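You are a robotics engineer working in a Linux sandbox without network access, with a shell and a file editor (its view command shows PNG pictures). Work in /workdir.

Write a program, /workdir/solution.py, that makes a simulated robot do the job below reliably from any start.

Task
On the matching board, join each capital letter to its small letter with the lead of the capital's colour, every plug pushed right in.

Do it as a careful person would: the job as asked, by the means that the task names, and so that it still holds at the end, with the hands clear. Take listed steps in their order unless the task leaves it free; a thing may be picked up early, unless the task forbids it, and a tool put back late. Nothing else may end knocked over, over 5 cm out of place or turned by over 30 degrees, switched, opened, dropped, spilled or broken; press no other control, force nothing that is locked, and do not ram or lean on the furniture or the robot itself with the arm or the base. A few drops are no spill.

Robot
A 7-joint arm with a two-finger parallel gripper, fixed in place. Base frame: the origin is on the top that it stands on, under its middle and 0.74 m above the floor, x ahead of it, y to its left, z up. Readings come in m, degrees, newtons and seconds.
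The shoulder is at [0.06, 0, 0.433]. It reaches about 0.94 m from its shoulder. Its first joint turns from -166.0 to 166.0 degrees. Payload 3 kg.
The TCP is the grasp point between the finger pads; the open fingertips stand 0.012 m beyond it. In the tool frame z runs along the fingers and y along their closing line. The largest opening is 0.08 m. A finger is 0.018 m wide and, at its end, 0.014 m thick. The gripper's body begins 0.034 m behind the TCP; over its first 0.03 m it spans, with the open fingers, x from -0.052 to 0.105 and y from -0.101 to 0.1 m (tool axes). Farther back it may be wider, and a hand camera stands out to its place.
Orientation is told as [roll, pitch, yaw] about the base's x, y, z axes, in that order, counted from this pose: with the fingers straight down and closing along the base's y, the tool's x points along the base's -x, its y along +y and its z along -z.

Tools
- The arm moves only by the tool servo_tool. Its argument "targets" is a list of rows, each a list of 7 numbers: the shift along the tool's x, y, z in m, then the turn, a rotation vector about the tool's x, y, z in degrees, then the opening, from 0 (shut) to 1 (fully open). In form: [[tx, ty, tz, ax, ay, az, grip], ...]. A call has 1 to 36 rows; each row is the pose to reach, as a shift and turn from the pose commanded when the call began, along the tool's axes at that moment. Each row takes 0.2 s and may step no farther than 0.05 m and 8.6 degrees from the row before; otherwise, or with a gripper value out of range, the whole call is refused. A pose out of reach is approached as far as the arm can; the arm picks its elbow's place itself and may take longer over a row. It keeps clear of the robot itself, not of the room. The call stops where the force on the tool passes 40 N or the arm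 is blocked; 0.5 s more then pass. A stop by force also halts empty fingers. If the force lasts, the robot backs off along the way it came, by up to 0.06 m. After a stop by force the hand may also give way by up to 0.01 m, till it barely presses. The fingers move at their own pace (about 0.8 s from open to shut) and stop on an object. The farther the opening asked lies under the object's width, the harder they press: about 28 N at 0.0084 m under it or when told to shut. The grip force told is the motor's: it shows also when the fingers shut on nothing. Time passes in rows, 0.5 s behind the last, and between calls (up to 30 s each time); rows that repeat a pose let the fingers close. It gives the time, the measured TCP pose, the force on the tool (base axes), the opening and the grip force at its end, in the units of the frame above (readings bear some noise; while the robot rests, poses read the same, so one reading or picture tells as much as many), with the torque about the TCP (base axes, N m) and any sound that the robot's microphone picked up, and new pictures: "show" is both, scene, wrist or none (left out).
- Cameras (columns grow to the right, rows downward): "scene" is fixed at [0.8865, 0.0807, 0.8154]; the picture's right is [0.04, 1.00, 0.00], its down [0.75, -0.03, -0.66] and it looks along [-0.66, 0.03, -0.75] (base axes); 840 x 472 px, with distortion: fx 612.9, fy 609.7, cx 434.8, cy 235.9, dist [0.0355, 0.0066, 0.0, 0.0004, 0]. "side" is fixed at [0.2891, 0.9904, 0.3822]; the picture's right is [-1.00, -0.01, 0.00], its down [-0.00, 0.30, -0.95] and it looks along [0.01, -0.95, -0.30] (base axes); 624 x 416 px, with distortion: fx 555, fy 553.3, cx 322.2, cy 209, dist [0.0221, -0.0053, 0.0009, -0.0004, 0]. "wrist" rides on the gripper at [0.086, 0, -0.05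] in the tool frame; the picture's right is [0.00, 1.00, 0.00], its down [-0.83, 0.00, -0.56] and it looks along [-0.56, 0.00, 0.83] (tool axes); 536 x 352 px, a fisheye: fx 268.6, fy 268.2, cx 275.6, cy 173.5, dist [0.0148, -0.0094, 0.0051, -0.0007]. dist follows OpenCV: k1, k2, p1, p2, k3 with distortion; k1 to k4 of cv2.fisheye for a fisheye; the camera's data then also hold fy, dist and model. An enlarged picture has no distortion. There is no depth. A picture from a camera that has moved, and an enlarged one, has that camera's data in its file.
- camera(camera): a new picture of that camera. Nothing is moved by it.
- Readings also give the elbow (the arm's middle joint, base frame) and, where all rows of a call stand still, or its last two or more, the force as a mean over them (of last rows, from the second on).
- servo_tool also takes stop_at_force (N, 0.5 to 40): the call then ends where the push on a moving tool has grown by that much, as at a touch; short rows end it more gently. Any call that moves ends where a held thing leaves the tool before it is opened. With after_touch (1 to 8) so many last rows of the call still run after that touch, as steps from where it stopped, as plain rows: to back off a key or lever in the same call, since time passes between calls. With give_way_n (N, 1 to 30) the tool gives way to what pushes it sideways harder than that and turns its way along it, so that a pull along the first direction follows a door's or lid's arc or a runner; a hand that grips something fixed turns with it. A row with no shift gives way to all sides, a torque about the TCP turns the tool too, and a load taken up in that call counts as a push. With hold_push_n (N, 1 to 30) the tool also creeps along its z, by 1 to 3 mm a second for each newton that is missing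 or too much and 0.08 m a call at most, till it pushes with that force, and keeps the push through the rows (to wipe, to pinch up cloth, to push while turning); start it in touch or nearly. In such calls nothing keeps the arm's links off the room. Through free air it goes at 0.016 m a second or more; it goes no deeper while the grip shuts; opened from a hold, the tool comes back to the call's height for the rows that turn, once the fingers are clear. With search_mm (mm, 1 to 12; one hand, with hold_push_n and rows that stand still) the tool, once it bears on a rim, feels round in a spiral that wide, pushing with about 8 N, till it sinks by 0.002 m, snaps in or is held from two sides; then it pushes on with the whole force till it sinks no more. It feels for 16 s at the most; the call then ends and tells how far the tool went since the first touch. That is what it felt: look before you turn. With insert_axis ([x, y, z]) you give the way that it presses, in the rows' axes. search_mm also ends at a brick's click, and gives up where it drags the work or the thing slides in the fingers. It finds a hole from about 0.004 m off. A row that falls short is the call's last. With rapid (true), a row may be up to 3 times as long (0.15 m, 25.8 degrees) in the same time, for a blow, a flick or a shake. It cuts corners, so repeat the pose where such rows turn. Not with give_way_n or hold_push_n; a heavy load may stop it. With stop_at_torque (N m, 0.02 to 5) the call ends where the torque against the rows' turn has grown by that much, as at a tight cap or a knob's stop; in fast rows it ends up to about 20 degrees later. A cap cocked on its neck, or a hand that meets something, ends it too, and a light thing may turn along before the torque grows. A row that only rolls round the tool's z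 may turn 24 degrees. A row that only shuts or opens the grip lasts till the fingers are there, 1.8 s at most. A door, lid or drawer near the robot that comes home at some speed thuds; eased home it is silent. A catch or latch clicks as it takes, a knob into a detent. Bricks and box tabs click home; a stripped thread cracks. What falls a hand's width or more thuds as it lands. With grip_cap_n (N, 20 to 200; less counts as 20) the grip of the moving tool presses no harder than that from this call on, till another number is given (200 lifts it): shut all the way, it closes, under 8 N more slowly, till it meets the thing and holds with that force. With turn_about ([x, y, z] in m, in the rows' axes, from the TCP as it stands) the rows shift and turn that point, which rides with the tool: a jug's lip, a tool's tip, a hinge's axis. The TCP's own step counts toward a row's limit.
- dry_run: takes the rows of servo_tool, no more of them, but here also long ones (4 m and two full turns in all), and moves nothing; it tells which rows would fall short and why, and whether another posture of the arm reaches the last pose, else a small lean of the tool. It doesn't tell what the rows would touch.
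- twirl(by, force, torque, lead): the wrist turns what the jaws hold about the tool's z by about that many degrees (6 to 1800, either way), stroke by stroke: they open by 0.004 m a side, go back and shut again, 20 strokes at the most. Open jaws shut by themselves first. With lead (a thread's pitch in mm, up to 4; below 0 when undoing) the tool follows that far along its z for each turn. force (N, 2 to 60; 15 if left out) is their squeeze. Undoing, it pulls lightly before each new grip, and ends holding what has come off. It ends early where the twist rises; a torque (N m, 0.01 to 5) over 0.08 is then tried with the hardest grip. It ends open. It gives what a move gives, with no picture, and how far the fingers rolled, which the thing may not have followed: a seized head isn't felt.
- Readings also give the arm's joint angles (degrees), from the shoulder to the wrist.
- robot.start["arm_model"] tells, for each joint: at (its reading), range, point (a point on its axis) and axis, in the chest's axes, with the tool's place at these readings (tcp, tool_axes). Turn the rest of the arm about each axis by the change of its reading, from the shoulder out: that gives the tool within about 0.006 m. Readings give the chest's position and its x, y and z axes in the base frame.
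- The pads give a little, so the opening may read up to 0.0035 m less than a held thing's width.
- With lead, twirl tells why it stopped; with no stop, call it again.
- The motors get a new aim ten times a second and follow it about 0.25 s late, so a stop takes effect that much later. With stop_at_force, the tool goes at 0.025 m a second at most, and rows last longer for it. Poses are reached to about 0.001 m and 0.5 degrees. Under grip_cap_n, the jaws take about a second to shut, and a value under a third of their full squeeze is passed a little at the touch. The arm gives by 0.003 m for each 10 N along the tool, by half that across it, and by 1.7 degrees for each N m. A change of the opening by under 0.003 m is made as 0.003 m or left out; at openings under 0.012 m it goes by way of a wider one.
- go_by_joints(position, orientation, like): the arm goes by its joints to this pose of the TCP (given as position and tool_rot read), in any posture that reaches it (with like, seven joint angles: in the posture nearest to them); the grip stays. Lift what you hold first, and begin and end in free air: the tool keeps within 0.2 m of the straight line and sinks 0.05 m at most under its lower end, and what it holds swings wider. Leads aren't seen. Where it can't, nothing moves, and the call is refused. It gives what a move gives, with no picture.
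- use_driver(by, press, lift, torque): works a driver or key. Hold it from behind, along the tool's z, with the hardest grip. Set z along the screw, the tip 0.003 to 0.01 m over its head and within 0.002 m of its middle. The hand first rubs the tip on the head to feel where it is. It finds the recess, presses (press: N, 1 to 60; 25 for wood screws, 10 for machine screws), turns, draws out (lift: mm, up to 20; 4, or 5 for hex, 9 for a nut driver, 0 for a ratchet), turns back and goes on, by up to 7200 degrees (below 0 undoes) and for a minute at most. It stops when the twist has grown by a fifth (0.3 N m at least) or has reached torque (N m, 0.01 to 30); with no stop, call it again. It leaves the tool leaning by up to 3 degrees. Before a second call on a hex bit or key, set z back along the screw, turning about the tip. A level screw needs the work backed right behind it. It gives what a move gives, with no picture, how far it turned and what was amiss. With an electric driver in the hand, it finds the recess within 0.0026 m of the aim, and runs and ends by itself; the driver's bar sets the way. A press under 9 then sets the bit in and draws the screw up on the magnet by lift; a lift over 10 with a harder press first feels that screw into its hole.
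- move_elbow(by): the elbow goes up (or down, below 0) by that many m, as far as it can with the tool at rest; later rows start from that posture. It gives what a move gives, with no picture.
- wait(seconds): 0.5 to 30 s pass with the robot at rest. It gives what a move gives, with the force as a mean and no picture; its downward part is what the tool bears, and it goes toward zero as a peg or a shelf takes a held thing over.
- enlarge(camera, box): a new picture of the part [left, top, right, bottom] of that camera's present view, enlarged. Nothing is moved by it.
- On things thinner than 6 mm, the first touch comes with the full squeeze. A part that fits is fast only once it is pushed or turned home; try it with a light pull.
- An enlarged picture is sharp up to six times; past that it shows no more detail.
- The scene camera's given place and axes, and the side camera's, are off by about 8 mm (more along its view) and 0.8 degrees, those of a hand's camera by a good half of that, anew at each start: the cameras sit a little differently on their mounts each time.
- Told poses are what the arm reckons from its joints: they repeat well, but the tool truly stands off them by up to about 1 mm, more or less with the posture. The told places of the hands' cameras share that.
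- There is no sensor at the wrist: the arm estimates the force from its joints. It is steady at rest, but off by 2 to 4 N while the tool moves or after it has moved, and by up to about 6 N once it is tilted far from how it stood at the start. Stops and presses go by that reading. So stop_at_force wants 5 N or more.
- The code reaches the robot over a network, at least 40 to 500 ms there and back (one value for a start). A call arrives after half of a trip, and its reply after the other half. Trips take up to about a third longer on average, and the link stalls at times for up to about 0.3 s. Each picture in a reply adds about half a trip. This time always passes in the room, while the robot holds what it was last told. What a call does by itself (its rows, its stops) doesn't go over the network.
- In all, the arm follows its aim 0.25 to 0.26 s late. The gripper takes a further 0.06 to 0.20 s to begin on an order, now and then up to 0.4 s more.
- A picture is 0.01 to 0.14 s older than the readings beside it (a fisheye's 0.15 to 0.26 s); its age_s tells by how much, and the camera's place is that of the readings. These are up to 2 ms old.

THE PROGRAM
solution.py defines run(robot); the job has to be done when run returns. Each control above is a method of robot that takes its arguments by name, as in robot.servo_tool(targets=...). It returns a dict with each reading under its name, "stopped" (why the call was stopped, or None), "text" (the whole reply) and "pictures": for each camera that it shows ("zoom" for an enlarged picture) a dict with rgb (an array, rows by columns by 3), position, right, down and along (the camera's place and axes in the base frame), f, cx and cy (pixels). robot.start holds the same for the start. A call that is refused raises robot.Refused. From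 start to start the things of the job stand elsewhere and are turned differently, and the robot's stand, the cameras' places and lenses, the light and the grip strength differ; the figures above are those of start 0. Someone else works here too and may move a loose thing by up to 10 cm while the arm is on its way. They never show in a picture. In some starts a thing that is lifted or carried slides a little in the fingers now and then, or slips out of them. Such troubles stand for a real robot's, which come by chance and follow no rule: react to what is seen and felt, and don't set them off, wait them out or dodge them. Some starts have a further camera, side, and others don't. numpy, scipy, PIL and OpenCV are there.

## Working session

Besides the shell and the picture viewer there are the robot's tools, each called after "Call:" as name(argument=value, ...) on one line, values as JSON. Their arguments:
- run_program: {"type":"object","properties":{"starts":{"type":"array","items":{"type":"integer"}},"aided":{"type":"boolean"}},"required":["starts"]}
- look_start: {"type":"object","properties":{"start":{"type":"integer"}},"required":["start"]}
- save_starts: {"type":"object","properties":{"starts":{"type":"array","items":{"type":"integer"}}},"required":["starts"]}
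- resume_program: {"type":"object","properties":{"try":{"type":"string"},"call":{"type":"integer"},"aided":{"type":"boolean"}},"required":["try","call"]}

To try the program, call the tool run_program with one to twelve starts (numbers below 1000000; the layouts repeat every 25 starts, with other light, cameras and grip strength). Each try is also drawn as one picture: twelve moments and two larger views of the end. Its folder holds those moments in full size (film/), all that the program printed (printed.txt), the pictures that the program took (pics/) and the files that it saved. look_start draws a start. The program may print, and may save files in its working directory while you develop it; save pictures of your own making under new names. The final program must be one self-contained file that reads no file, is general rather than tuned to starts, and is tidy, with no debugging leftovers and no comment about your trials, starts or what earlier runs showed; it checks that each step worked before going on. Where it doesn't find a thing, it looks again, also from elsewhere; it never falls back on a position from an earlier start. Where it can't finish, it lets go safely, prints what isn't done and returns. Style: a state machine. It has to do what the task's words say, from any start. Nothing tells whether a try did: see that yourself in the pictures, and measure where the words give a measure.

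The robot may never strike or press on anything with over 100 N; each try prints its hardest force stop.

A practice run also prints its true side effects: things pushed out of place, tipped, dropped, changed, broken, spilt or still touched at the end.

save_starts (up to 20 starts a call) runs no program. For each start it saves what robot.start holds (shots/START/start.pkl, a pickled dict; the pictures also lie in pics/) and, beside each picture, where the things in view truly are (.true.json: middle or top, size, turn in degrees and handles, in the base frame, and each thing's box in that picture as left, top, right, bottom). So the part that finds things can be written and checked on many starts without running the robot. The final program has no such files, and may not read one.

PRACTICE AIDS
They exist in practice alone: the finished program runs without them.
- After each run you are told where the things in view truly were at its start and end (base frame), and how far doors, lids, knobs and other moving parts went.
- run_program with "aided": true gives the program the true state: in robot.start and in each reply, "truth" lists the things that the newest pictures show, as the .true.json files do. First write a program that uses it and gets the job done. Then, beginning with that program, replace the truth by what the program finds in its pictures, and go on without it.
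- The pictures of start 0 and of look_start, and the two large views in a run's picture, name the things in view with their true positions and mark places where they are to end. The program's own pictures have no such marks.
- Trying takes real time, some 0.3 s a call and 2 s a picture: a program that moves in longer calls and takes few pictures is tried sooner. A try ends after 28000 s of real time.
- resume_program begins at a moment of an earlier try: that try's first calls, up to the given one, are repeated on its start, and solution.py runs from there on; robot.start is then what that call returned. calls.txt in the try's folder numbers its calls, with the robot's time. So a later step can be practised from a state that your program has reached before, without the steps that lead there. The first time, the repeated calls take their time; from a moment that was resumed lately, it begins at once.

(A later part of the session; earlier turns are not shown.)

```bash
cd /workdir; cat dev/parts/50_plugs.py dev/parts/60_arm.py
```

```text
# ----------------------------------------------------------------------------- plugs

@dataclass
class Plug:
    lead: int
    middle: np.ndarray      # of the barrel
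    axis: np.ndarray        # toward the pin

    def at(self, back):
        """The point on the axis that lies this far behind the shoulder."""
        return self.middle + np.multiply.outer(BARREL / 2 - np.asarray(back), self.axis)

    @property
    def tip(self):
        return self.at(-PIN)

    @property
    def dip(self):
        return np.degrees(np.arcsin(-self.axis[2]))

    def nudged(self, change):
        return Plug(self.lead, self.middle + change[:3], unit(self.axis + np.cross(change[3:6], self.axis)))

    def seen_from(self, pose):
        return Plug(self.lead, pose.local(self.middle), self.axis @ pose.axes)

    def carried_by(self, pose):
        return Plug(self.lead, pose.at(self.middle), pose.axes @ self.axis)


def stencil():
    """Rows of (back, across, weight): where a plug shows its colour, and where it doesn't."""
    along = np.linspace(0.002, BARREL - 0.002, 7)
    groups = [(along, (-0.0038, 0.0, 0.0038), 0.75), (along, (-0.0085, 0.0085), -0.45),
              ((-0.0035, -0.007), (-0.003, 0.0, 0.003), -0.4),
              (BARREL + np.array([0.003, 0.007, 0.012]), (-0.001, 0.001), 0.25),
              (BARREL + np.array([0.005, 0.009]), (-0.006, 0.006), -0.2)]
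    return np.array([(back, across, weight / len(backs) / len(acrosses))
                     for backs, acrosses, weight in groups for back in backs for across in acrosses])


STENCIL = stencil()


def likeness(picture, mask, middles, axes):
    """From 0 to 1: how much the mask looks like a plug at each of these poses."""
    across = np.cross(axes, middles - picture.place)
    across /= np.linalg.norm(across, axis=1, keepdims=True)
    points = (middles[:, None] + axes[:, None] * (BARREL / 2 - STENCIL[:, :1]) + across[:, None] * STENCIL[:, 1:2])
    values = np.concatenate([picture.sample(points[k:k + 20000], mask) for k in range(0, len(points), 20000)])
    return values @ STENCIL[:, 2] * picture.shows(middles)


def spot_plugs(picture, mask, lead, board, tile):
    """The plugs that one picture shows, taken to lie flat on the table or the board, best first."""
    size = picture.place[2] / picture.f
    core = cv2.blur(mask, (max(int(0.007 / size), 1),) * 2)
    stride = max(int(0.0015 / size), 1)
    pixels = np.argwhere(core[::stride, ::stride] > 0.45)[:, ::-1] * stride
    raised = picture.on_level(pixels, BOARD_HEIGHT + PLUG_RADIUS)
    seeds = np.where(board.gap(raised)[:, None] < 0, raised, picture.on_level(pixels, PLUG_RADIUS))
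    off_tile = np.abs(board.local(picture.on_level(pixels, BOARD_HEIGHT))[:, :2] - tile) > TILE_HALF
    seeds = seeds[off_tile.any(1) & (np.abs(board.gap(seeds)) > 0.002)]
    if not len(seeds):
        return []
    turns = np.array([heading(angle) for angle in range(0, 360, 12)])
    middles, axes = np.repeat(seeds, len(turns), 0), np.tile(turns, (len(seeds), 1))
    scores = likeness(picture, mask, middles, axes)
    found = []
    while len(found) < 4 and scores.max() > 0.4:
        best = scores.argmax()
        found.append(Plug(lead, middles[best], axes[best]))
        scores[segment_gap(middles, *found[-1].at([-0.005, BARREL + RELIEF])) < 0.0075] = 0.0
    return found


def outline(plug, picture, swell=0.0):
    """Points on the plug's outline as the picture has it, and the way out of the plug at each."""
    across = unit(np.cross(plug.axis, plug.middle - picture.place))
    near = np.cross(plug.axis, across)
    reach = (picture.place - plug.middle) @ near
    backs = np.concatenate([np.linspace(0.0015, BARREL - 0.0015, 14), BARREL + np.array([0.003, 0.005, 0.007])])
    radii = np.where(backs < BARREL, PLUG_RADIUS, 0.004 - 0.125 * (backs - BARREL)) + swell
    points, normals = [], []
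    for side in (-1, 1):
        lean = radii[:, None] / reach
        points.append(plug.at(backs) + radii[:, None] * (side * across * np.sqrt(1 - lean ** 2) + near * lean))
        normals.append(np.tile(side * across, (len(backs), 1)))
    shares = np.array([-0.8, -0.65, -0.5, 0.5, 0.65, 0.8])[:, None]
    behind = np.sign((plug.at(0.0) - picture.place) @ plug.axis)
    points.append(plug.at(-swell) + 0.0054 * (shares * across + behind * np.sqrt(1 - shares ** 2) * near))
    normals.append(np.tile(plug.axis, (len(shares), 1)))
    return np.concatenate(points), np.concatenate(normals)


def edges_near(picture, mask, points, normals, reach):
    """Where the mask ends, nearest to each point along its normal: pixels, their normals, and which were found."""
    steps = np.linspace(-reach, reach, 41)
    probes = points[:, None] + normals[:, None] * steps[:, None]
    profile = picture.sample(probes, mask) - 0.5
    falls = (profile[:, :-1] > 0) & (profile[:, 1:] <= 0)
    k = np.where(falls, np.abs(steps[:-1]), np.inf).argmin(1)
    rows = np.arange(len(points))
    part = profile[rows, k] / np.maximum(profile[rows, k] - profile[rows, k + 1], 1e-6)
    pixels = picture.project(points + normals * (steps[k] + part * (steps[1] - steps[0]))[:, None])
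    out = picture.project(points + 0.001 * normals) - picture.project(points)
    return pixels, out / np.linalg.norm(out, axis=1, keepdims=True), falls.any(1) & picture.shows(points)


def fit_plug(plug, views, reaches=(0.004, 0.002, 0.001), doubt=lambda plug: []):
    """The pose whose outline fits the (picture, mask) views best, and the share of the outline that is met.

    doubt(plug) gives further errors, in standard deviations, for what the views leave open.
    """
    start, x = plug, np.zeros(7)
    for reach in reaches:
        edges = [edges_near(picture, mask, *outline(start.nudged(x), picture, x[6]), reach) for picture, mask in views]

        def misses(x):
            moved = start.nudged(x)
            return np.concatenate([((picture.project(outline(moved, picture, x[6])[0]) - pixels) * out).sum(1)
                                   * np.where(found, picture.pixel_size(start.middle), 0.0)
                                   for (picture, _), (pixels, out, found) in zip(views, edges)])

        def errors(x):
            scaled = misses(x) / (0.15 * reach)
            return np.concatenate([scaled / (1 + (scaled / 2) ** 2) ** 0.35, x[:3] / 0.02, x[3:6] / 0.5,
                                   [x[6] / 0.0002], doubt(start.nudged(x))])

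        x = least_squares(errors, x, x_scale=[0.001] * 3 + [0.05] * 3 + [0.001], max_nfev=12, ftol=1e-3).x
    found = np.concatenate([found for _, _, found in edges])
    return start.nudged(x), np.mean(found & (np.abs(misses(x)) < 0.0005))


def locate_plugs(views, lead, board, tile):
    """The lead's plugs that all these (picture, mask) views show, in space, plainest first."""
    found = []
    for picture, mask in views:
        for flat in spot_plugs(picture, mask, lead, board, tile):
            sight = unit(flat.middle - picture.place)
            if any(np.linalg.norm(np.cross(plug.middle - picture.place, sight)) < 0.006 for _, plug in found):
                continue
            side = unit(np.cross(flat.axis, sight))
            tries = [(flat.middle + sight * (z - flat.middle[2]) / sight[2], heading(azimuth(flat.axis), dip))
                     for z in np.arange(0.004, 0.09, 0.003) for dip in range(-30, 61, 10)]
            middles, axes = np.array(tries).transpose(1, 0, 2)
            axes = axes - np.outer(axes @ side, side)
            axes /= np.linalg.norm(axes, axis=1, keepdims=True)
            scores = np.mean([likeness(p, m, middles, axes) for p, m in views], axis=0)
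            best = (scores - 0.05 * np.abs(axes[:, 2]) - 1.5 * middles[:, 2]).argmax()
            plug, met = fit_plug(Plug(lead, middles[best], axes[best]), views)
            score = min(likeness(p, m, plug.middle[None], plug.axis[None])[0] for p, m in views)
            if met > 0.4 and score > 0.4 and plug.middle[2] > 0.0:
                found.append((score + met, plug))
    return [plug for _, plug in sorted(found, key=lambda entry: -entry[0])]


def find_held(guess, hand, view):
    """The plug between the fingers, near where it was last known to be; or None."""
    picture, mask = view
    side = hand.axes[:, 1]
    depth = np.cross(side, guess.axis)
    tries = np.array([(guess.middle + slide * guess.axis + off * side, guess.axis)
                      for slide in np.arange(-0.014, 0.0141, 0.001) for off in np.arange(-0.004, 0.0041, 0.001)])
    scores = likeness(picture, mask, tries[:, 0], tries[:, 1])
    if scores.max() < 0.5:
        return None
    plug, met = fit_plug(Plug(guess.lead, *tries[scores.argmax()]), [view], (0.003, 0.0015, 0.0008),
                         lambda p: [(p.at(GRIP_BACK) - guess.middle) @ depth / 0.00002, p.axis @ depth / 0.0005])
    return plug if met > 0.4 else None

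# ----------------------------------------------------------------------------- the arm

def hand_axes(yaw, lean):
    """Fingers down, camera toward yaw + 180 degrees; the hand leans away from that side by lean."""
    return Rotation.from_euler('yz', [lean, yaw], degrees=True).as_matrix() @ TOOL_DOWN


def yaw_of(pose):
    return azimuth(pose.axes[:, 1]) - 90.0


def bearing(point):
    return azimuth(point - SHOULDER)


def radius(point):
    return np.linalg.norm(level(point - SHOULDER))


def lifted(pose, height=0.0):
    """The pose at this height or higher, and far enough from the shoulder for the arm to fold to it."""
    pose = pose.shifted(max(height - pose.place[2], 0.0) * UP)
    while np.linalg.norm(pose.at([0, 0, -WRIST]) - SHOULDER) < 0.32 or radius(pose.place) < 0.22:
        pose = pose.shifted(0.01 * heading(bearing(pose.place)))
    return pose


def swing(start, goal, other_way=False, upright=False):
    """Poses from start to goal, the hand turning about the vertical the way its last joint allows."""
    ends = [bearing(pose.place) + wrap(yaw_of(pose) - bearing(pose.place) - 35.0) + 35.0 for pose in (start, goal)]
    if other_way:
        ends[1] -= 360.0 * np.sign(ends[1] - ends[0])
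    leans = [Rotation.from_matrix(turned(-np.radians(yaw) * UP) @ pose.axes @ TOOL_DOWN).as_rotvec()
             for yaw, pose in zip(ends, (start, goal))]
    count = int(max(3, abs(ends[1] - ends[0]) / 30.0, np.linalg.norm(goal.place - start.place) / 0.1)) + 1
    poses = []
    for part in np.arange(1, count) / count:
        lean = leans[0] + part * (leans[1] - leans[0])
        if upright:
            lean = leans[0] * max(1 - count * part, 0) + leans[1] * max(1 - count * (1 - part), 0)
        axes = turned(np.radians(ends[0] + part * (ends[1] - ends[0])) * UP) @ turned(lean) @ TOOL_DOWN
        poses.append(lifted(Frame(start.place + part * (goal.place - start.place), axes)))
    return poses + [goal]


def viewpoint(target, distance, yaw, lean):
    """The hand's pose from which its camera looks straight at the target."""
    axes = hand_axes(yaw, lean)
    return Frame(target - axes @ (distance * EYE.axes[:, 2] + EYE.place), axes)


class Arm:
    """Moves and pictures.  Every move is reckoned from the pose last measured."""

    def __init__(self, robot):
        self.robot = robot
        self.lens = robot.start['pictures']['wrist']
        self.mount = np.zeros(6)
        self.bias = np.zeros(3)     # from the arm's readings to the camera's
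        self.opening = robot.start['finger_gap']
        self.note(robot.start)

    def note(self, reply):
        self.reply = reply
        axes = Rotation.from_euler('xyz', reply['tool_rot'], degrees=True).as_matrix() @ TOOL_DOWN
        self.pose = Frame(reply['position'] + self.bias, axes)
        return reply

    @property
    def gap(self):
        return self.reply['finger_gap']

    @property
    def force(self):
        return np.array(self.reply['wrist_force'], float)

    def rows(self, poses):
        grip = float(np.clip(self.opening / WIDEST, 0.0, 1.0))
        return [[*map(float, self.pose.local(pose.place)),
                 *map(float, Rotation.from_matrix(self.pose.axes.T @ pose.axes).as_rotvec(degrees=True)), grip]
                for pose in poses]

    def reaches(self, poses):
        try:
            return not self.robot.dry_run(targets=self.rows(poses)).get('would fall short')
        except self.robot.Refused:
            return False

    def route(self, before, after, allowed=lambda path: True):
        """A path in reach through the poses before and after, with a swing between the two; or None."""
        start = before[-1] if before else self.pose
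        for other_way, upright in ((False, False), (False, True), (True, False), (True, True)):
            path = [*before, *swing(start, after[0], other_way, upright), *after[1:]]
            if allowed(path) and self.reaches(path):
                return path
        return None

    def follow(self, poses, step=0.04, rest=1, **guard):
        """Goes through the poses, starting and ending gently.  False if it was stopped on the way."""
        poses = [self.pose, *poses]
        turns = Rotation.from_matrix([pose.axes for pose in poses])
        places = np.array([pose.place for pose in poses])
        lengths = np.maximum(np.linalg.norm(np.diff(places, axis=0), axis=1) / step,
                             np.degrees((turns[:-1].inv() * turns[1:]).magnitude()) / 7.5)
        marks = np.concatenate([[0.0], np.cumsum(lengths + 1e-6)])
        count = int(np.ceil(marks[-1]))
        paces = np.ones(count) if count < 4 else np.concatenate([[0.35, 0.7], np.ones(count - 2), [0.7, 0.35]])
        stops = np.minimum(np.cumsum(np.append(paces, np.zeros(rest))) / paces.sum(), 1.0) * marks[-1]
        dense = [Frame(place, axes) for place, axes in zip(
            np.column_stack([np.interp(stops, marks, places[:, k]) for k in range(3)]),
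            Slerp(marks, turns)(stops).as_matrix())]
        calls = int(np.ceil(len(dense) / 34))
        size = int(np.ceil(len(dense) / calls))
        for first in range(0, len(dense), size):
            if first and not self.near(dense[first - 1], 0.008, 1.0):
                return False
            if self.note(self.robot.servo_tool(targets=self.rows(dense[first:first + size]), **guard))['stopped']:
                return False
        return True

    def near(self, pose, distance, degrees):
        angle = np.degrees(Rotation.from_matrix(self.pose.axes.T @ pose.axes).magnitude())
        return np.linalg.norm(self.pose.place - pose.place) < distance and angle < degrees

    def feel(self, poses, force=8.0, step=0.005):
        """Goes slowly and stops at a touch.  True if nothing was touched."""
        return self.follow(poses, step, rest=1, stop_at_force=force)

    def settle(self, pose, distance=0.0003):
        for _ in range(3):
            if self.near(pose, distance, 0.4) or not self.feel([pose], 12.0):
                break

    def grip(self, opening):
        self.opening = opening
        self.note(self.robot.servo_tool(targets=self.rows([self.pose] * 2)))

    def travel(self, goal):
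        """Takes the empty hand to a pose in free air, over the top of everything on the table."""
        if self.near(goal, 0.002, 1.0):
            return True
        height = min(TRAVEL_HEIGHT, max(self.pose.place[2], goal.place[2]) + 0.1)
        above = lifted(goal, height)
        path = self.route([lifted(self.pose, height)], [above, goal])
        if path is None:
            self.follow([lifted(self.pose, TRAVEL_HEIGHT + 0.05)])
            if not self.jump(lifted(goal, TRAVEL_HEIGHT + 0.05)) or not self.reaches([above, goal]):
                return False
            path = [above, goal]
        return self.follow(path, rest=2) and self.near(goal, 0.015, 3.0)

    def jump(self, goal, like=None):
        """Goes by the joints, which may change the arm's posture."""
        angles = Rotation.from_matrix(goal.axes @ TOOL_DOWN).as_euler('xyz', degrees=True)
        posture = {} if like is None else {'like': like}
        try:
            self.note(self.robot.go_by_joints(position=goal.place.tolist(), orientation=angles.tolist(), **posture))
        except self.robot.Refused:
            return False
        return self.near(goal, 0.02, 5.0)

    def look(self, points):
        """An enlarged picture of the hand camera that takes in these points, as far as it can."""
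        eye = Frame(self.pose.at(EYE.place), self.pose.axes @ EYE.axes)
        local = Frame(eye.at(self.mount[:3]), eye.axes @ turned(self.mount[3:])).local(np.reshape(points, (-1, 3)))
        flat = np.clip(local[:, :2] / np.maximum(local[:, 2:], 1e-3), -1.5, 1.5)
        corners = np.array([[[x, y] for y in (flat[:, 1].min(), flat[:, 1].max())]
                            for x in (flat[:, 0].min(), flat[:, 0].max())])
        off = np.maximum(np.linalg.norm(corners, axis=-1, keepdims=True), 1e-9)
        pixels = [self.lens['cx'], self.lens['cy']] + self.lens['f'] * corners * np.arctan(off) / off
        size = np.array(self.lens['rgb'].shape[1::-1])
        low = np.clip([pixels[0, :, 0].max(), pixels[:, 0, 1].max()], 0, size - 40)
        high = np.clip([pixels[1, :, 0].min(), pixels[:, 1, 1].min()], low + 40, size)
        reply = self.robot.enlarge(camera='wrist', box=[int(v) for v in (*low, *high)])
        picture = Picture(reply['pictures']['zoom'], self.mount)
        axes = picture.told_axes @ EYE.axes.T
        pose = Frame(picture.told_place - axes @ EYE.place, axes)
        self.bias, self.pose = self.bias + pose.place - self.pose.place, pose
        return picture
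```

```bash
cd /workdir; cat dev/parts/70_plan.py; cat dev/debug.py dev/mk.sh dev/lib.py dev/kin.py
```

```text
# ----------------------------------------------------------------------------- room for the hand

def lattice(xs, ys, zs):
    return np.stack(np.meshgrid(xs, ys, zs), -1).reshape(-1, 3)


def finger_points(opening):
    ys = opening / 2 + np.array([0.0, 0.005, 0.01, 0.014])
    pads = lattice([-0.009, -0.003, 0.003, 0.009], [*ys, *-ys], [0.012, 0.007, 0.002, -0.008])
    ys = opening / 2 + np.array([0.002, 0.014, 0.026])
    return np.concatenate([pads, lattice([-0.0105, 0.0105], [*ys, *-ys], [-0.02, -0.03])])


def body_points():
    span = np.linspace(-0.101, 0.101, 19)
    ring = np.array([heading(angle) for angle in range(0, 360, 30)])
    camera = [(0.096, -0.0515), (0.109, -0.070), (0.091, -0.084), (0.076, -0.064), (0.06, -0.08), (0.045, -0.09)]
    return np.concatenate([
        lattice([-0.019, 0.0, 0.019], span, [-0.036]), lattice([-0.024, 0.024], span[::2], [-0.06, -0.085]),
        lattice([-0.052, -0.04], [-0.018, -0.006, 0.006, 0.018], [-0.048, -0.058, -0.07, -0.085]),
        [(x, y, z) for x, z in camera for y in (-0.0125, 0.0125)],
        *[ring * size - [0, 0, back] for size, back in ((0.046, 0.112), (0.05, 0.15), (0.06, 0.19), (0.06, 0.24))]])


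BODY = body_points()


def table_outline(picture):
    """The lowest and highest corner of the wooden top, as far as the picture shows it."""
    grid = Grid((-0.2, -0.9), (0.9, 0.9), 0.005)
    points = grid.points(0.0)
    wood = wood_colour(picture)
    warm = (chroma(picture.sample(points)) @ wood / (wood @ wood) > 0.68) & picture.shows(points)
    labels, count = ndimage.label(ndimage.binary_opening(warm, iterations=3))
    top = labels == 1 + np.bincount(labels.ravel(), minlength=2)[1:].argmax()
    x, y = np.ma.array(grid.x, mask=~top), np.ma.array(grid.y, mask=~top)
    return np.array([[np.ma.median(x.min(0)), np.ma.median(y.min(1))], [np.ma.median(x.max(0)), np.ma.median(y.max(1))]])


@dataclass
class Room:
    """What the hand has to keep clear of."""
    board: Board
    table: np.ndarray
    seated: dict = field(default_factory=dict)      # socket: lead

    def clearance(self, points):
        gaps = [box_gap(self.board.local(points), np.append(BOARD_MIDDLE, -0.05), np.append(BOARD_HALF, 0.05)),
                box_gap(points, STAND_MIDDLE, STAND_HALF) - 0.004,
                segment_gap(points, level(SHOULDER), SHOULDER) - 0.085]
        for index in self.seated:
            foot = self.board.socket(index)
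            gaps.append(segment_gap(points, foot, foot + (BARREL + RELIEF - 0.004) * UP) - PLUG_RADIUS)
        return min(gap.min() for gap in gaps)

    def stands(self, plug, eye=None):
        """Whether a plug that was seen (from eye alone, if given) is one of those in the sockets."""
        axes = [self.board.socket(index) + np.outer([0.0, 0.015, 0.03], UP) for index in self.seated]
        return any(segment_gap(axis, plug.middle, plug.middle if eye is None else eye).min() < 0.012 for axis in axes)

    def support(self, point):
        return self.board.place[2] if self.board.gap(point) < 0 else 0.0

    def table_margin(self, points):
        return min((points[..., :2] - self.table[0]).min(), (self.table[1] - points[..., :2]).min())


class Clutter:
    """Where the leads lie on the table, as all of the pictures that take in a place show it."""

    def __init__(self, pictures, palette, board, grid):
        self.grid, self.plugs = grid, []
        points = grid.points(CORD_RADIUS)
        seen = np.array([picture.shows(points) for picture in pictures])
        self.leads = []
        for lead in range(len(palette.colours)):
            shares = np.array([picture.sample(points, palette.mask(picture, lead)) for picture in pictures])
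            lying = (np.where(seen, shares, 1.0).min(0) > 0.3) & seen.any(0) & (board.gap(points) > 0.004)
            labels, _ = ndimage.label(ndimage.binary_dilation(lying, iterations=2))
            spans = [0] + [np.hypot(r.stop - r.start, c.stop - c.start) for r, c in ndimage.find_objects(labels)]
            self.leads.append(lying & (np.array(spans)[labels] * grid.step > 0.035))

    def distances(self, leads):
        free = ~np.any([self.leads[lead] for lead in leads], axis=0)
        return cv2.distanceTransform(free.astype(np.uint8), cv2.DIST_L2, 5) * self.grid.step

    def cords(self, lead):
        """Places on the lead's cord, each with the way that it runs there."""
        cells = np.argwhere(self.leads[lead]) * self.grid.step + self.grid.low
        left, found = cells, []
        while len(left):
            near = cells[np.linalg.norm(cells - left[0], axis=1) < 0.009]
            left = left[np.linalg.norm(left - left[0], axis=1) > 0.012]
            if len(near) > 8:
                spread, ways = np.linalg.eigh(np.cov(near.T))
                if spread[0] < 0.0019 ** 2 and spread[1] > 0.004 ** 2:
                    found.append((level(near.mean(0), CORD_RADIUS), level(ways[:, 1])))
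        return found


# ----------------------------------------------------------------------------- planning

@dataclass
class Grasp:
    pose: Frame
    opening: float
    cost: float
    plug: Plug              # for a grasp of the cord, only its place and direction
    by_cord: bool

    @property
    def approach(self):
        """From where the hand last looks, down to the grasp."""
        outward = heading(bearing(self.pose.place)) * np.clip(0.30 - radius(self.pose.place), 0.0, 0.05)
        return [self.pose.shifted(0.06 * UP + outward), self.pose.shifted(0.02 * UP), self.pose]


def finger_drop(lean):
    """How far the leaning fingers reach below the TCP."""
    return 0.009 * abs(np.sin(np.radians(lean))) + 0.012 * np.cos(np.radians(lean))


def pinch(point, yaw, lean, support):
    return Frame(level(point, max(point[2], support + finger_drop(lean))), hand_axes(yaw, lean))


def awkwardness(pose):
    """0 for a pose that the arm takes easily, about 1 where it hardly can."""
    wrist = pose.at([0, 0, -WRIST])
    outward = heading(bearing(pose.place))
    folded = (0.36 - np.linalg.norm(wrist - SHOULDER)) / 0.07
    bent_back = (pose.axes[:, 2] @ outward - 0.5) / 0.21
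    cramped = (0.21 - radius(pose.place) + 0.07 * pose.axes[:, 2] @ outward) / 0.06
    return max(folded, bent_back, cramped, (radius(wrist) - 0.62) / 0.1, 0.0)


def pressed_flat(plug, room):
    """How the plug will lie once the leaning hand has pressed its rising cord down."""
    support = room.support(plug.tip)
    if plug.tip[2] > support + 0.0075 or not -5.0 < plug.dip < 28.0 or room.support(plug.at(0.07)) != support:
        return plug
    axis = heading(azimuth(plug.axis))
    return Plug(plug.lead, level(plug.tip - (PIN + BARREL / 2) * axis, support + PLUG_RADIUS), axis)


def grasps(room, clutter, lead, plugs):
    """The ways to take the lead that there is room for, best first.

    The best is from behind a plug, leaning so that it can go straight to its socket.  Any
    other grasp of a plug, or at last of the cord, only serves to lay it down somewhere better.
    """
    strangers = clutter.distances([other for other in range(len(clutter.leads)) if other != lead])
    anything = clutter.distances(range(len(clutter.leads)))
    found = []

    def offer(point, yaw, lean, opening, cost, plug, by_cord=False):
        grasp = Grasp(pinch(point, yaw, lean, room.support(point)), opening, cost, plug, by_cord)
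        effort = awkwardness(grasp.pose)
        if effort > 1.3 or grasp.pose.at(BODY)[:, 2].min() < 0.004:
            return
        fingers = finger_points(opening)
        hand = np.concatenate([fingers, BODY])
        clear = room.clearance(np.concatenate([pose.at(BODY) for pose in grasp.approach]))
        if clear < 0.003 or room.clearance(grasp.pose.shifted(0.004 * UP).at(fingers)) < 0.003:
            return
        points = grasp.pose.at(hand)
        low = points[points[:, 2] < grasp.pose.place[2] + 0.02]
        jaws = point + np.outer(np.linspace(-0.5, 0.5, 9) * opening, grasp.pose.axes[:, 1])
        loose = [segment_gap(np.concatenate([low, jaws]), *other.at([-0.004, BARREL + 0.004])).min() - PLUG_RADIUS
                 for other in clutter.plugs if other is not plug]
        treads = points[:len(fingers)][points[:len(fingers), 2] < 0.005]
        loose += [clutter.grid.read(anything, treads, 0.05).min(initial=0.05),
                  clutter.grid.read(strangers, jaws, 0.05).min()]
        if min(loose) > 0.001:
            grasp.cost += 1.5 * effort ** 2 + max(1 - clear / 0.015, 0) + max(1 - min(loose) / 0.005, 0)
            found.append(grasp)

    for plug in plugs:
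        flat, ahead = pressed_flat(plug, room), azimuth(plug.axis)
        for slant in (0, -12, 12, -24, 24, -40, 40, -55, 55):
            opening = (2 * PLUG_RADIUS + 0.018 * abs(np.sin(np.radians(slant)))) / np.cos(np.radians(slant)) + 0.011
            lean = min(PICK_LEAN, GRIP_ANGLE - flat.dip)
            if abs(slant) < 30 and lean + flat.dip > PICK_LEAN - 3:
                offer(flat.at(GRIP_BACK), ahead + 180 + slant, lean, opening, abs(slant) / 20, plug)
            for side, lean in product((180, 0), (35, 20, 0, -15, -30)):
                offer(plug.middle, ahead + side + slant, lean, opening,
                      4.0 + abs(slant) / 20 + (side == 0) / 2 + abs(lean - 10) / 60, plug)
    if not found or min(grasp.cost for grasp in found) > 7.0:
        for point, way in clutter.cords(lead):
            ends = [(np.linalg.norm(plug.at(BARREL + RELIEF + 0.02) - point), plug) for plug in plugs]
            distance, plug = min(ends, key=lambda end: end[0], default=(0.1, None))
            ahead = azimuth(way if plug is None else way * np.sign(way @ (plug.middle - point)))
            for slant, side, lean in product((0, -30, 30), (180, 0), (20, 0, -20)):
                offer(point, ahead + side + slant, lean, 0.014 + abs(slant) * 0.0003,
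                      7.0 + 15 * distance + abs(slant) / 30 + (side == 0) / 2 + abs(lean) / 60,
                      Plug(lead, point, heading(ahead)), True)
    return sorted(found, key=lambda grasp: grasp.cost)


def berth_cost(room, grid, strangers, middle, way):
    """How poor a place this is for a plug to lie in until it is taken to its socket."""
    pose = pinch(middle - (GRIP_BACK - BARREL / 2) * way, azimuth(way) + 180, PICK_LEAN, 0.0)
    margin = room.table_margin(middle + np.outer([0.03, -0.1], way))
    clear = room.clearance(pose.at(BODY))
    crowd = grid.read(strangers, middle + np.outer([0.03, 0.0, -0.04, -0.09], way), 0.1).min()
    return (2 * awkwardness(pose) ** 2 + 3 * max(1 - margin / 0.09, 0) ** 2 + 10 * (margin < 0.02)
            + 2 * max(1 - clear / 0.035, 0) ** 2 + 2 * max(1 - crowd / 0.05, 0) ** 2)


def trail_way(room, clutter, lead, index):
    """The direction from a socket in which to leave its lead's other plug lying."""
    strangers = clutter.distances([other for other in range(len(clutter.leads)) if other != lead])
    socket = room.board.socket(index)
    empty = np.array([room.board.socket(k) for k in range(len(SOCKETS)) if k != index and k not in room.seated])

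    def cost(way):
        cord = socket + np.outer(np.linspace(0.12, TETHER, 8), way)
        crossed = np.mean(clutter.grid.read(strangers, cord, 0.1) < 0.015)
        covered = (segment_gap(empty, socket, cord[-1]) < 0.02).sum()
        cramped = max(1 - box_gap(cord, STAND_MIDDLE, STAND_HALF).min() / 0.04, 0)
        return berth_cost(room, clutter.grid, strangers, cord[-1], way) + crossed + 0.3 * covered + 2 * cramped

    return min((heading(angle) for angle in range(0, 360, 4)), key=cost)


def berths(room, clutter, lead, start, anchor):
    """Good places (middle, way) to lay a plug down in, that is now at start, best first."""
    strangers = clutter.distances([other for other in range(len(clutter.leads)) if other != lead])
    found = []
    for middle in Grid(room.table[0] + 0.06, room.table[1] - 0.06, 0.04).points(PLUG_RADIUS).reshape(-1, 3):
        distance = np.linalg.norm(level(middle - start))
        if distance > 0.4 or room.board.gap(middle) < 0.05 or not 0.24 < radius(middle) < 0.6:
            continue
        if anchor is not None and np.linalg.norm(level(middle - anchor)) > TETHER + 0.01:
            continue
        trail = azimuth(middle - (start if anchor is None else anchor))
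        for turn in (0, -25, 25, -50, 50):
            way = heading(trail + turn)
            cost = berth_cost(room, clutter.grid, strangers, middle, way) + abs(turn) / 80 + 3 * abs(distance - 0.2)
            found.append((cost, middle, way))
    return [(middle, way) for _, middle, way in sorted(found, key=lambda entry: entry[0])]


def upright(held, board, index, turn, height):
    """The pose that holds the plug's tip this high over a socket, the hand leaning off over the small letters."""
    behind = unit(np.cross(held.axis, np.cross([0.0, 0.0, -1.0], held.axis)))
    down, back = -board.axes[:, 2], board.axes @ heading(turn - 90.0)
    axes = np.column_stack([down, back, np.cross(down, back)]) @ np.array([held.axis, behind, np.cross(held.axis, behind)])
    return Frame(board.socket(index) - height * down - axes @ held.tip, axes)


def insertion_turns(room, held, index):
    """The ways that the hand can lean while it pushes this plug home, best first."""
    found = []
    for turn in (0, -10, 10, -20, 20, -30, 30, -45, 45):
        pose = upright(held, room.board, index, turn, -PIN)
        clear = room.clearance(pose.at(np.concatenate([BODY, finger_points(0.025)])))
        wound = max(wrap(yaw_of(pose) - bearing(pose.place) - 180.0) - 25.0, 0.0)
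        if clear > 0.0015 and pose.at(BODY)[:, 2].min() > 0.004:
            found.append((abs(turn) / 30 + wound / 25 + max(1 - clear / 0.005, 0), turn))
    return [turn for _, turn in sorted(found)]


# ---- development only
import pickle as _pk, time as _t, traceback as _tb
np.set_printoptions(precision=4, suppress=True, linewidth=200)
_LOG = []
NAMES = ['pink', 'yellow', 'green', 'blue']
class _Spy:
    def __init__(s, robot):
        s._r = robot; s.n = 0; s.truth = {}; s.clock = 0; s.dry = 0; s.last = None
    def __getattr__(s, name):
        v = getattr(s._r, name)
        if name in ('start', 'Refused'): return v
        def call(**kw):
            s.n += 1
            r = v(**kw)
            s.clock = r.get('clock', s.clock); s.dry += name == 'dry_run'
            if name == 'enlarge': s.last = r
            if name == 'servo_tool':
                x = []
                if r['stopped']: x.append('STOP ' + r['stopped'][:50])
                if r.get('heard'): x.append('heard %s' % r['heard'])
                if 'out of reach' in r['text']: x.append('SHORT ' + r['text'][r['text'].index('out of reach') - 30:][:170].replace('\n', '|'))
                if x: print('     #%d' % s.n, *x, r['position'], 'F', r['wrist_force'])
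            return r
        return call
def _wrap(cls, name, after):
    f = getattr(cls, name)
    def g(self, *a, **k):
        r = f(self, *a, **k); after(self, r, *a, **k); return r
    setattr(cls, name, g)
def _pl(p): return '(%s %s az%.0f dip%.1f)' % (NAMES[p.lead][0], p.middle, azimuth(p.axis), p.dip)
def _ang(h): return np.degrees(np.arctan2(h.axis[2], h.axis[0]))
def _held(h): return 'a%.1f side%.1f tip%s' % (_ang(h), np.degrees(h.axis[1]), np.round(h.tip * 1000, 1))
def _tr(job, name):
    T = (job.arm.robot.last or {}).get('truth') or []
    return [(t['centre'], t.get('tilt')) for t in T if t['name'] == name]
def _look(arm, pic, pts):
    import sys
    who = sys._getframe(2).f_code.co_name
    _LOG.append(dict(n=arm.robot.n, who=who, pic={k: v for k, v in arm.robot.last['pictures']['zoom'].items() if k != 'rgb'}, truth=arm.robot.last.get('truth'),
                     state=_J.now, lead=_J.lead, socket=_J.socket, held=_J.held and (_J.held.middle.copy(), _J.held.axis.copy()), mount=arm.mount.copy(),
                     board=_J.room and (_J.board.place, _J.board.axes), seated=_J.room and dict(_J.room.seated), reading=arm.reply['position']))
_wrap(Arm, 'look', _look)
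_wrap(Job, 'look_closely', lambda j, r, *a: print('     near', *map(_pl, j.nearby.plugs)))
def _conf(j, r, g):
    print('     grasp cost %.1f yaw %.0f lean %.0f open %.3f cord %s' % (g.cost, yaw_of(g.pose), np.degrees(np.arcsin(g.pose.axes[2, 0])), g.opening, g.by_cord), _pl(g.plug), '->', r and _pl(r.plug), j.arm.reply['joint angles'])
    if r: _LOG.append(dict(n=j.arm.robot.n, who='stereo', plug=(r.plug.middle, r.plug.axis)))
_wrap(Job, 'confirm', _conf)
def _desc(j, r, a, p):
    print('     descend', r, 'dz %.4f' % (j.arm.pose.place[2] - p.place[2]))
    _LOG.append(dict(n=j.arm.robot.n, who='down', pose=(j.arm.pose.place, j.arm.pose.axes)))
_wrap(Job, 'descend', _desc)
_wrap(Job, 'measure_held', lambda j, r: print('     held', r, _held(j.held), 'gap', j.arm.gap, _tr(j, NAMES[j.lead] + ' plug')[:0]))
def _run(self):
    global _J
    _J = self; state = self.survey; t0 = _t.time()
    if globals().get('RESUME'): state = RESUME(self)
    while state is not None:
        self.now = state.__name__
        print('#%d t%.0f %s' % (self.arm.robot.n, self.arm.robot.clock, self.now), '' if self.lead is None else '%s>%s' % (NAMES[self.lead], 'ABCDcadb'[self.socket]))
        _LOG.append(dict(n=self.arm.robot.n, who='state', state=self.now, job=_pk.dumps(_plain({k: v for k, v in self.__dict__.items() if k not in ('arm', 'clutter', 'nearby')})), arm=(self.arm.mount, self.arm.bias, self.arm.opening)))
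        try: state = state()
        except Exception:
            print(_tb.format_exc()); break
        if self.now == 'study' and self.palette: print('     board', self.board.place, '%.1f' % azimuth(self.board.axes[:, 0]), 'table', self.room.table.ravel(), self.arm.mount)
        if self.now == 'push': print('     push misses', self.misses, 'turn', self.turn, 'tip', self.board.local(self.arm.pose.at(self.held.tip)) - SOCKETS[self.socket], self.arm.reply['joint angles'])
        if self.arm.robot.clock > globals().get('LIMIT', 2500): print('LIMIT'); break
    print('real %.0f dry %d' % (_t.time() - t0, self.arm.robot.dry))
    _pk.dump(_LOG, open('log.pkl', 'wb'))
def _plain(o):
    if isinstance(o, (Frame, Plug, Room, Palette)): return ('obj', type(o).__name__, _plain(o.__dict__))
    if isinstance(o, Counter): return o
    if isinstance(o, dict): return {k: _plain(v) for k, v in o.items()}
    if isinstance(o, list): return [_plain(v) for v in o]
    return o
Job.run = _run
def run(robot):
    Job(_Spy(robot)).run()
#!/bin/sh
cd /workdir/dev; cat parts/*.py debug.py $@ > ../solution.py; python3 -m pyflakes ../solution.py 2>/dev/null; python3 -c "
import sys; sys.path.insert(0,'..'); import solution"
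import glob,os
src=''.join(open(f).read() for f in sorted(glob.glob('/workdir/dev/parts/*.py')))
open('/workdir/dev/sol.py','w').write(src)
from sol import *
import sol, pickle, json, time
def loadpic(f,mount=np.zeros(6)):
    c=json.load(open(f+'.json')); c['rgb']=cv2.imread(f+'.png')[:,:,::-1].copy(); return Picture(c,mount)
np.set_printoptions(precision=4,suppress=True,linewidth=200)
from base import *
class Kin:
    def __init__(s,start):
        m=start['arm_model']; s.q0=np.radians(m['at']); s.lim=np.radians(m['range'])
        c=np.array(start['chest position']); A=np.array(start['chest axes']).T
        s.pt=np.array(m['point'])@A.T+c; ax=np.array(m['axis'])@A.T; s.ax=ax/np.linalg.norm(ax,axis=1)[:,None]
        s.tcp=A@np.array(m['tcp'])+c; s.R=A@np.array(m['tool_axes']).T
        s.K=np.array([[[0,-a[2],a[1]],[a[2],0,-a[0]],[-a[1],a[0],0]] for a in s.ax]); s.K2=s.K@s.K
    def fk(s,q):
        n=len(q); R=np.tile(np.eye(3),(n,1,1)); t=np.zeros((n,3)); pts=[];axs=[]
        for j in range(7):
            p=R@s.pt[j]+t; pts.append(p); axs.append(R@s.ax[j])
            d=(q[:,j]-s.q0[j])[:,None,None]
            R=R@(np.eye(3)+np.sin(d)*s.K[j]+(1-np.cos(d))*s.K2[j]); t=p-R@s.pt[j]
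        return R@s.tcp+t,R@s.R,np.stack(pts,1),np.stack(axs,1)
```

```bash
cd /workdir; cat dev/parts/80_job.py
```

```text
# ----------------------------------------------------------------------------- the job

class Job:
    """The state machine.  Each state is a method that returns the next one, or None at the end.

    survey -> study -> choose -> seek -> grasp -> carry -> align -> push -> release -> choose ...
    A lead that can't be taken the right way goes from grasp to relay, and back to seek; so does
    one that has slipped in the fingers.  When no plug is left, inspect looks the work over.
    """

    def __init__(self, robot):
        self.arm = Arm(robot)
        self.room = self.palette = self.clutter = None
        self.capitals, self.smalls = [], []     # the sockets of each lead
        self.lead = self.socket = None          # the plug in work
        self.plugs, self.nearby = [], None      # what seek found
        self.held, self.by_cord = None, False   # the plug in the tool's axes
        self.turn, self.misses = 0.0, 0
        self.tries = Counter()

    def run(self):
        state = self.survey
        while state is not None:
            state = state()

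    @property
    def board(self):
        return self.room.board

    @property
    def anchor(self):
        """The socket that the other plug of the lead in work is in, if any."""
        return next((self.board.socket(k) for k, lead in self.room.seated.items() if lead == self.lead), None)

    def spent(self, what, limit):
        self.tries[what] += 1
        return self.tries[what] > limit

    # ---- looking

    def view(self, picture, lead=None):
        return picture, self.palette.mask(picture, self.lead if lead is None else lead)

    def tile(self, lead):
        return np.array([SOCKETS[self.capitals[lead]][0], TILE_V])

    def empty_sockets(self):
        return [k for k in range(len(SOCKETS)) if k not in self.room.seated]

    def track_board(self, picture):
        """Brings the board's pose up to date from a picture from above.  False if it doesn't show."""
        board = self.board
        if not self.palette.tiles_fit(picture, board, self.capitals):
            board = spot_board(picture)
            if board is None:
                return False
        for reach in (0.016, 0.004):
            sightings = sight_sockets(picture, board, self.empty_sockets(), reach)
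            if sightings:
                board = fit_board(sightings, board, reach)
        if not self.palette.tiles_fit(picture, board, self.capitals):
            return False
        self.room.board = board
        return True

    def look_over(self, aside):
        """Looks at both sides of the board from high up; gives the pictures."""
        middle = np.array([max(self.board.place[0], 0.3) + 0.03, self.board.place[1] * 0.8 + aside, 0.0])
        self.arm.travel(viewpoint(middle, 0.52, bearing(middle) / 2, 34.0))
        pictures = [self.arm.look(square(level(self.board.place) + [0.02, side * 0.19, 0.0], 0.35)) for side in (-1, 1)]
        if not any(self.track_board(picture) for picture in pictures):
            self.track_board(self.arm.look(square(level(self.board.place), 0.3)))
        self.clutter = Clutter(pictures, self.palette, self.board, Grid(*self.room.table, 0.0015))
        return pictures

    def look_closely(self, target, across):
        """Finds the plugs and cords round a place from two sides."""
        pictures = []
        for side in (-1, 1):
            self.arm.travel(lifted(viewpoint(level(target) + side * 0.055 * across, 0.28, bearing(target), 34.0)))
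            pictures.append(self.arm.look(square(level(target), 0.14)))
        self.nearby = Clutter(pictures, self.palette, self.board, Grid(target - 0.18, target + 0.18, 0.001))
        for lead in range(len(self.capitals)):
            views = [self.view(picture, lead) for picture in pictures]
            self.nearby.plugs += [plug for plug in locate_plugs(views, lead, self.board, self.tile(lead))
                                  if not self.room.stands(plug)]
        self.plugs = [plug for plug in self.nearby.plugs if plug.lead == self.lead]

    def measure_held(self):
        """Measures how the plug sits in the fingers.  False if no plug is seen there."""
        guess = self.held.carried_by(self.arm.pose)
        side = self.arm.pose.axes[:, 1]
        picture = self.arm.look([guess.at(back) + side * off for back in (-0.016, 0.042) for off in (-0.01, 0.01)])
        plug = find_held(self.held.carried_by(self.arm.pose), self.arm.pose, self.view(picture))
        if plug is not None:
            self.held = plug.seen_from(self.arm.pose)
        return plug is not None

    # ---- states

    def survey(self):
        """Finds the table and, roughly, the board."""
        if self.spent('survey', 6):
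            return self.finish
        middle = np.array([0.35, (0.0, 0.2, -0.2)[(self.tries['survey'] - 1) % 3], 0.0])
        self.arm.opening = WIDEST
        self.arm.travel(viewpoint(middle, 0.55, bearing(middle), 34.0))
        picture = self.arm.look(square(middle, 0.75))
        board = spot_board(picture)
        if board is None:
            return self.survey
        self.room = Room(board, table_outline(picture))
        return self.study

    def study(self):
        """Calibrates the hand camera on the sockets, and reads the letters and their colours."""
        board, pictures, sightings = self.board, [], []
        for turn, lean, distance in ((-20, 34, 0.27), (80, 20, 0.27), (160, -10, 0.27), (160, -30, 0.22)):
            if self.arm.travel(viewpoint(board.place, distance, bearing(board.place) + turn, lean)):
                pictures.append(self.arm.look(board.at(square(np.zeros(3), np.append(BOARD_HALF + 0.02, 0.0)))))
                seen = sight_sockets(pictures[-1], board, range(len(SOCKETS)), 0.016)
                if len(seen) < 3:
                    return self.survey
                board = fit_board(seen, board, 0.03) if not sightings else board
                sightings += seen
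        if len(pictures) < 3:
            return self.survey
        mount, board = calibrate(sightings, board)
        sightings = [s for picture in pictures for s in sight_sockets(picture, board, range(len(SOCKETS)), 0.003)]
        if len(sightings) < 6 * len(pictures):
            return self.survey
        self.arm.mount, self.room.board = calibrate(sightings, board)
        self.capitals = read_row(pictures, self.board, [0, 1, 2, 3], LETTERS)
        self.smalls = read_row(pictures, self.board, [4, 5, 6, 7], LETTERS.lower())
        self.palette = Palette(pictures, self.board, self.capitals)
        return self.choose

    def choose(self):
        """Takes the next plug in work: the capitals from the ends inward, then their leads the other way round."""
        leads = [self.capitals.index(index) for index in (3, 2, 0, 1)]
        order = [(lead, self.capitals[lead]) for lead in leads] + [(leads[k], self.smalls[leads[k]]) for k in (3, 1, 2, 0)]
        for self.lead, self.socket in order:
            waits = self.socket in self.smalls and self.capitals[self.lead] not in self.room.seated
            if self.socket not in self.room.seated and not waits and self.tries['seek', self.socket] <= MOST_TRIES:
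                return self.seek
        return self.inspect

    def seek(self):
        """Finds the lead's loose plugs, or failing that its cord."""
        if self.spent(('seek', self.socket), MOST_TRIES):
            return self.choose
        self.arm.opening = WIDEST
        for aside in (0.0, -0.2, 0.2):
            spots = [plug for picture in self.look_over(aside)
                     for plug in spot_plugs(*self.view(picture), self.lead, self.board, self.tile(self.lead))
                     if not self.room.stands(plug, picture.place)]
            places = [(plug.middle, plug.axis) for plug in spots] + self.clutter.cords(self.lead)[::6]
            visited = []
            for place, way in places:
                if len(visited) == 3 or any(np.linalg.norm(place - other) < 0.08 for other in visited):
                    continue
                visited.append(place)
                self.look_closely(place - 0.02 * way, np.cross(UP, way))
                if self.plugs or (not spots and self.nearby.cords(self.lead)):
                    return self.grasp
        return self.seek

    def grasp(self):
        """Takes the lead by the best grasp in reach."""
        arm = self.arm
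        for grasp in grasps(self.room, self.nearby, self.lead, self.plugs)[:40]:
            hover = grasp.approach[0]
            path = arm.route([lifted(arm.pose, 0.17)], [lifted(hover, 0.17), *grasp.approach])
            if path is not None:
                break
        else:
            return self.seek
        if not arm.follow(path[:-3], rest=0) or not arm.follow([hover], step=0.02, rest=2):
            return self.back_off
        grasp = self.confirm(grasp)
        if grasp is None:
            return self.back_off
        arm.grip(grasp.opening)
        if not self.descend(grasp.approach[1], grasp.pose):
            return self.back_off
        arm.grip(0.0)
        self.by_cord = grasp.by_cord
        if not self.holding():
            return self.let_go
        self.held = pressed_flat(grasp.plug, self.room).seen_from(arm.pose)
        self.held.middle[1], self.held.axis = 0.0, unit(self.held.axis * [1, 0, 1])
        arm.feel([arm.pose.shifted(0.025 * UP)], 15.0)
        if not self.by_cord and self.held.axis[0] > 0 and self.measure_held():
            return self.carry
        return self.relay

    def confirm(self, grasp):
        """The grasp corrected by a last look from just above it, or None if the lead is no longer there."""
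        arm, plug, hover = self.arm, grasp.plug, self.arm.pose
        area = square(plug.middle, 0.035)
        views = [self.view(arm.look(area))]
        if grasp.by_cord:
            return grasp if views[0][0].sample(plug.middle + lattice(*[(-0.002, 0, 0.002)] * 2, 0)[None], views[0][1]).max() > 0.5 else None
        side = hover.axes[:, 1] * np.sign(hover.axes[:, 1] @ heading(bearing(hover.place)))
        aside = hover.shifted(0.035 * side)
        if self.room.clearance(aside.at(np.concatenate([BODY, finger_points(WIDEST)]))) > 0.005:
            arm.follow([aside], step=0.02, rest=2)
            views.append(self.view(arm.look(area)))
        seen, met = fit_plug(plug, views, doubt=lambda p: [(p.middle[2] - plug.middle[2]) / 0.002, (p.dip - plug.dip) / 4])
        if met < 0.5 or np.linalg.norm(seen.middle - plug.middle) > 0.006:
            return None
        spin = turned(np.radians(azimuth(seen.axis) - azimuth(plug.axis)) * UP)
        place = level(seen.middle) + spin @ (grasp.pose.place - level(plug.middle))
        grasp = replace(grasp, pose=Frame(place, spin @ grasp.pose.axes), plug=seen)
        arm.follow(grasp.approach[:1], step=0.02, rest=0)
        return grasp

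    def descend(self, above, pose):
        """Lowers the fingers to a pose at or over the table.  False if something else is in the way."""
        arm = self.arm
        if not arm.feel([above, pose.shifted(0.005 * UP)]):
            return False
        arm.settle(pose.shifted(0.005 * UP), 0.0007)
        if not arm.feel([pose.shifted(-0.0025 * UP)], 5.0, 0.0012):
            if arm.pose.place[2] > pose.place[2] + 0.0028:
                return False
            arm.follow([arm.pose.shifted(0.0004 * UP)])
        return True

    def holding(self):
        return (0.0008 < self.arm.gap < 0.0085) if self.by_cord else (0.009 < self.arm.gap < 0.0135)

    def draw_out(self):
        """Draws a lead that runs under the board out from there, low and slowly."""
        grid, arm = self.clutter.grid, self.arm
        points = grid.points(0.0)[self.clutter.leads[self.lead]]
        points = points[self.board.gap(points) < 0.012]
        if self.anchor is not None or not len(points):
            return
        away = azimuth(arm.pose.place - points.mean(0))
        hand = np.concatenate([BODY, finger_points(0.012)])
        for turn in (0, 15, -15, 30, -30, 45, -45):
            path = [arm.pose.shifted(part * (0.24 * heading(away + turn) + 0.04 * UP)) for part in (0.2, 0.4, 0.7, 1.0)]
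            if min(self.room.clearance(pose.at(hand)) for pose in path) > 0.003 and arm.reaches(path):
                arm.feel(path, 18.0)
                return

    def within_tether(self, path):
        anchor = self.anchor
        return anchor is None or all(np.linalg.norm(pose.place - anchor - 0.04 * UP) < TETHER + 0.015 for pose in path)

    def way_to_socket(self, turn):
        """The path that brings the held plug over its socket, or None."""
        arm, anchor = self.arm, self.anchor
        hover = upright(self.held, self.board, self.socket, turn, HOVER)
        if anchor is not None:
            outward = -self.board.axes[:, 1]
            toward = unit(level(arm.pose.place - anchor))
            start = lifted(replace(arm.pose, place=level(anchor + 0.17 * toward, 0.2)))
            top = lifted(replace(hover, place=level((anchor + hover.place) / 2 + 0.06 * outward, 0.27)))
            return arm.route([start], [top, hover.shifted(0.06 * outward + 0.06 * UP), hover.shifted(0.04 * outward), hover],
                             self.within_tether)
        way = trail_way(self.room, self.clutter, self.lead, self.socket)
        after = []
        for distance, height in ((0.3, HANG_HEIGHT), (0.29, 0.3), (0.18, 0.245), (0.08, 0.18)):
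            place = level(hover.place + distance * way, height)
            yaw = wrap(yaw_of(hover) - bearing(place) - 180.0)
            pose = Frame(place, turned(-np.radians(max(yaw - 10.0, 0.0)) * UP) @ hover.axes)
            after.append(lifted(pose.shifted(unit(level(pose.axes[:, 0])) * 0.07 * min(distance / 0.29, 1.0))))
        return arm.route([lifted(arm.pose, 0.2), lifted(arm.pose, HANG_HEIGHT)], [*after, hover])

    def carry(self):
        """Brings the plug upright over its socket, and lays a loose other end down on the way."""
        turns = insertion_turns(self.room, self.held, self.socket)
        if not turns:
            return self.relay
        self.draw_out()
        for self.turn in turns[:4]:
            path = self.way_to_socket(self.turn)
            if path is not None:
                break
        else:
            return self.relay
        arrived = self.arm.follow(path, step=0.025, rest=2)
        if not self.holding():
            return self.let_go
        self.misses = 0
        return self.align if arrived else self.relay

    def align(self):
        """Measures socket and plug with the same camera, and sets the pin just over the hole."""
        arm, index = self.arm, self.socket
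        high = arm.look(self.board.at(SOCKETS[index] + lattice((-0.085, 0.085), (-0.015, 0.06), 0.0)))
        sightings = sight_sockets(high, self.board, self.empty_sockets(), 0.006)
        if not self.palette.tiles_fit(high, self.board, self.capitals) or index not in [s[1] for s in sightings]:
            return self.regain_board
        self.room.board = fit_board(sightings, self.board, 0.005)
        if not self.measure_held():
            return self.relay
        if not arm.feel([upright(self.held, self.board, index, self.turn, 0.012)]):
            return self.relay
        arm.follow([arm.pose])
        low = arm.look(square(self.board.socket(index), 0.025))
        self.room.board = fit_board(sightings + sight_sockets(low, self.board, [index], 0.004), self.board, 0.005)
        if not self.measure_held():
            return self.relay
        return self.push

    def regain_board(self):
        """Looks for the board from higher up, with the plug in the hand."""
        arm = self.arm
        if self.spent(('regain', self.socket), 4):
            return self.relay
        pose = lifted(Frame(level(arm.pose.place, 0.24), hand_axes(yaw_of(arm.pose), 0.0)))
        arm.follow([arm.pose.shifted(0.05 * UP), pose], step=0.025, rest=2)
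        if not self.track_board(arm.look(square(self.board.place, 0.26))):
            return self.relay
        return self.carry

    def push(self):
        """Lets the pin into the hole, and pushes the plug home."""
        arm = self.arm
        back = self.board.axes @ heading(self.turn - 90.0)
        offset = back * (0.0, 0.002, -0.002)[self.misses]

        def at(height):
            return upright(self.held, self.board, self.socket, self.turn, height).shifted(offset)

        def height():
            return self.board.local(arm.pose.at(self.held.tip))[2]

        arm.settle(at(0.003), 0.00025)
        arm.feel([at(-0.0035)], 5.0, 0.0008)
        if height() > -0.0018:
            arm.follow([at(0.012)], step=0.005, rest=2)
            self.misses += 1
            return self.push if self.misses < 3 and self.measure_held() else self.relay
        goal = at(-PIN - 0.009)
        if arm.feel([goal], 32.0, 0.002):
            arm.follow([arm.pose.shifted(arm.pose.place - goal.place)])
        return self.release

    def release(self):
        """Lets go of the plug and draws back the way the fingers point."""
        arm = self.arm
        arm.grip(0.026)
        arm.feel([arm.pose.shifted(-0.045 * arm.pose.axes[:, 2])], 15.0)
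        arm.follow([arm.pose])
        arm.look(square(self.board.socket(self.socket) + 0.01 * UP, 0.03))
        self.room.seated[self.socket] = self.lead
        self.held = None
        arm.follow([arm.pose.shifted(-0.06 * arm.pose.axes[:, 2])], rest=0)
        return self.choose

    def relay(self):
        """Lays the lead down where its plug can be taken properly."""
        arm, held = self.arm, self.held
        self.draw_out()
        hand = np.concatenate([BODY, finger_points(0.03)])
        rest = np.clip(np.degrees(np.arctan2(held.axis[2] * np.sign(held.axis[0]), abs(held.axis[0]))), -30.0, PICK_LEAN)
        for middle, way in berths(self.room, self.clutter, self.lead, arm.pose.place, self.anchor)[:30]:
            yaw = azimuth(way) + (180.0 if held.axis[0] > 0 else 0.0)
            pose = pinch(level(middle - way * (0.05 if self.by_cord else 0.005)), yaw, rest, 0.0)
            behind = pose.shifted(0.04 * UP - 0.05 * way)
            if min(self.room.clearance(p.at(hand)) for p in (pose, behind)) < 0.008:
                continue
            line = np.linspace(arm.pose.place, pose.place, 12)
            height = 0.22 if self.board.gap(line).min() < 0.06 else 0.13
            path = arm.route([lifted(arm.pose, height)], [lifted(behind, height), behind, pose.shifted(0.02 * UP), pose])
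            if path is not None:
                if arm.follow(path[:-3], step=0.025, rest=0) and arm.feel(path[-3:-1], 12.0):
                    arm.feel([pose], 6.0, 0.003)
                break
        return self.let_go

    def let_go(self):
        self.arm.grip(max(self.arm.gap + 0.012, 0.02))
        self.held = None
        return self.back_off

    def back_off(self):
        """Takes the empty hand up out of the way."""
        self.arm.feel([Grasp(self.arm.pose, 0, 0, None, False).approach[0]], 20.0)
        return self.seek

    def inspect(self):
        return self.finish

    def finish(self):
        """Takes the hand clear and tells what isn't done."""
        self.arm.opening = WIDEST
        self.arm.follow([lifted(self.arm.pose, TRAVEL_HEIGHT + 0.1)])
        if not self.capitals:
            print('Not done: the matching board was not found.')
        for lead, sockets in enumerate(zip(self.capitals, self.smalls)):
            for letter, index in zip((LETTERS[lead], LETTERS[lead].lower()), sockets):
                if index not in self.room.seated:
                    print(f'Not done: no plug is pushed home at {letter}.')


def run(robot):
    Job(robot).run()
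```

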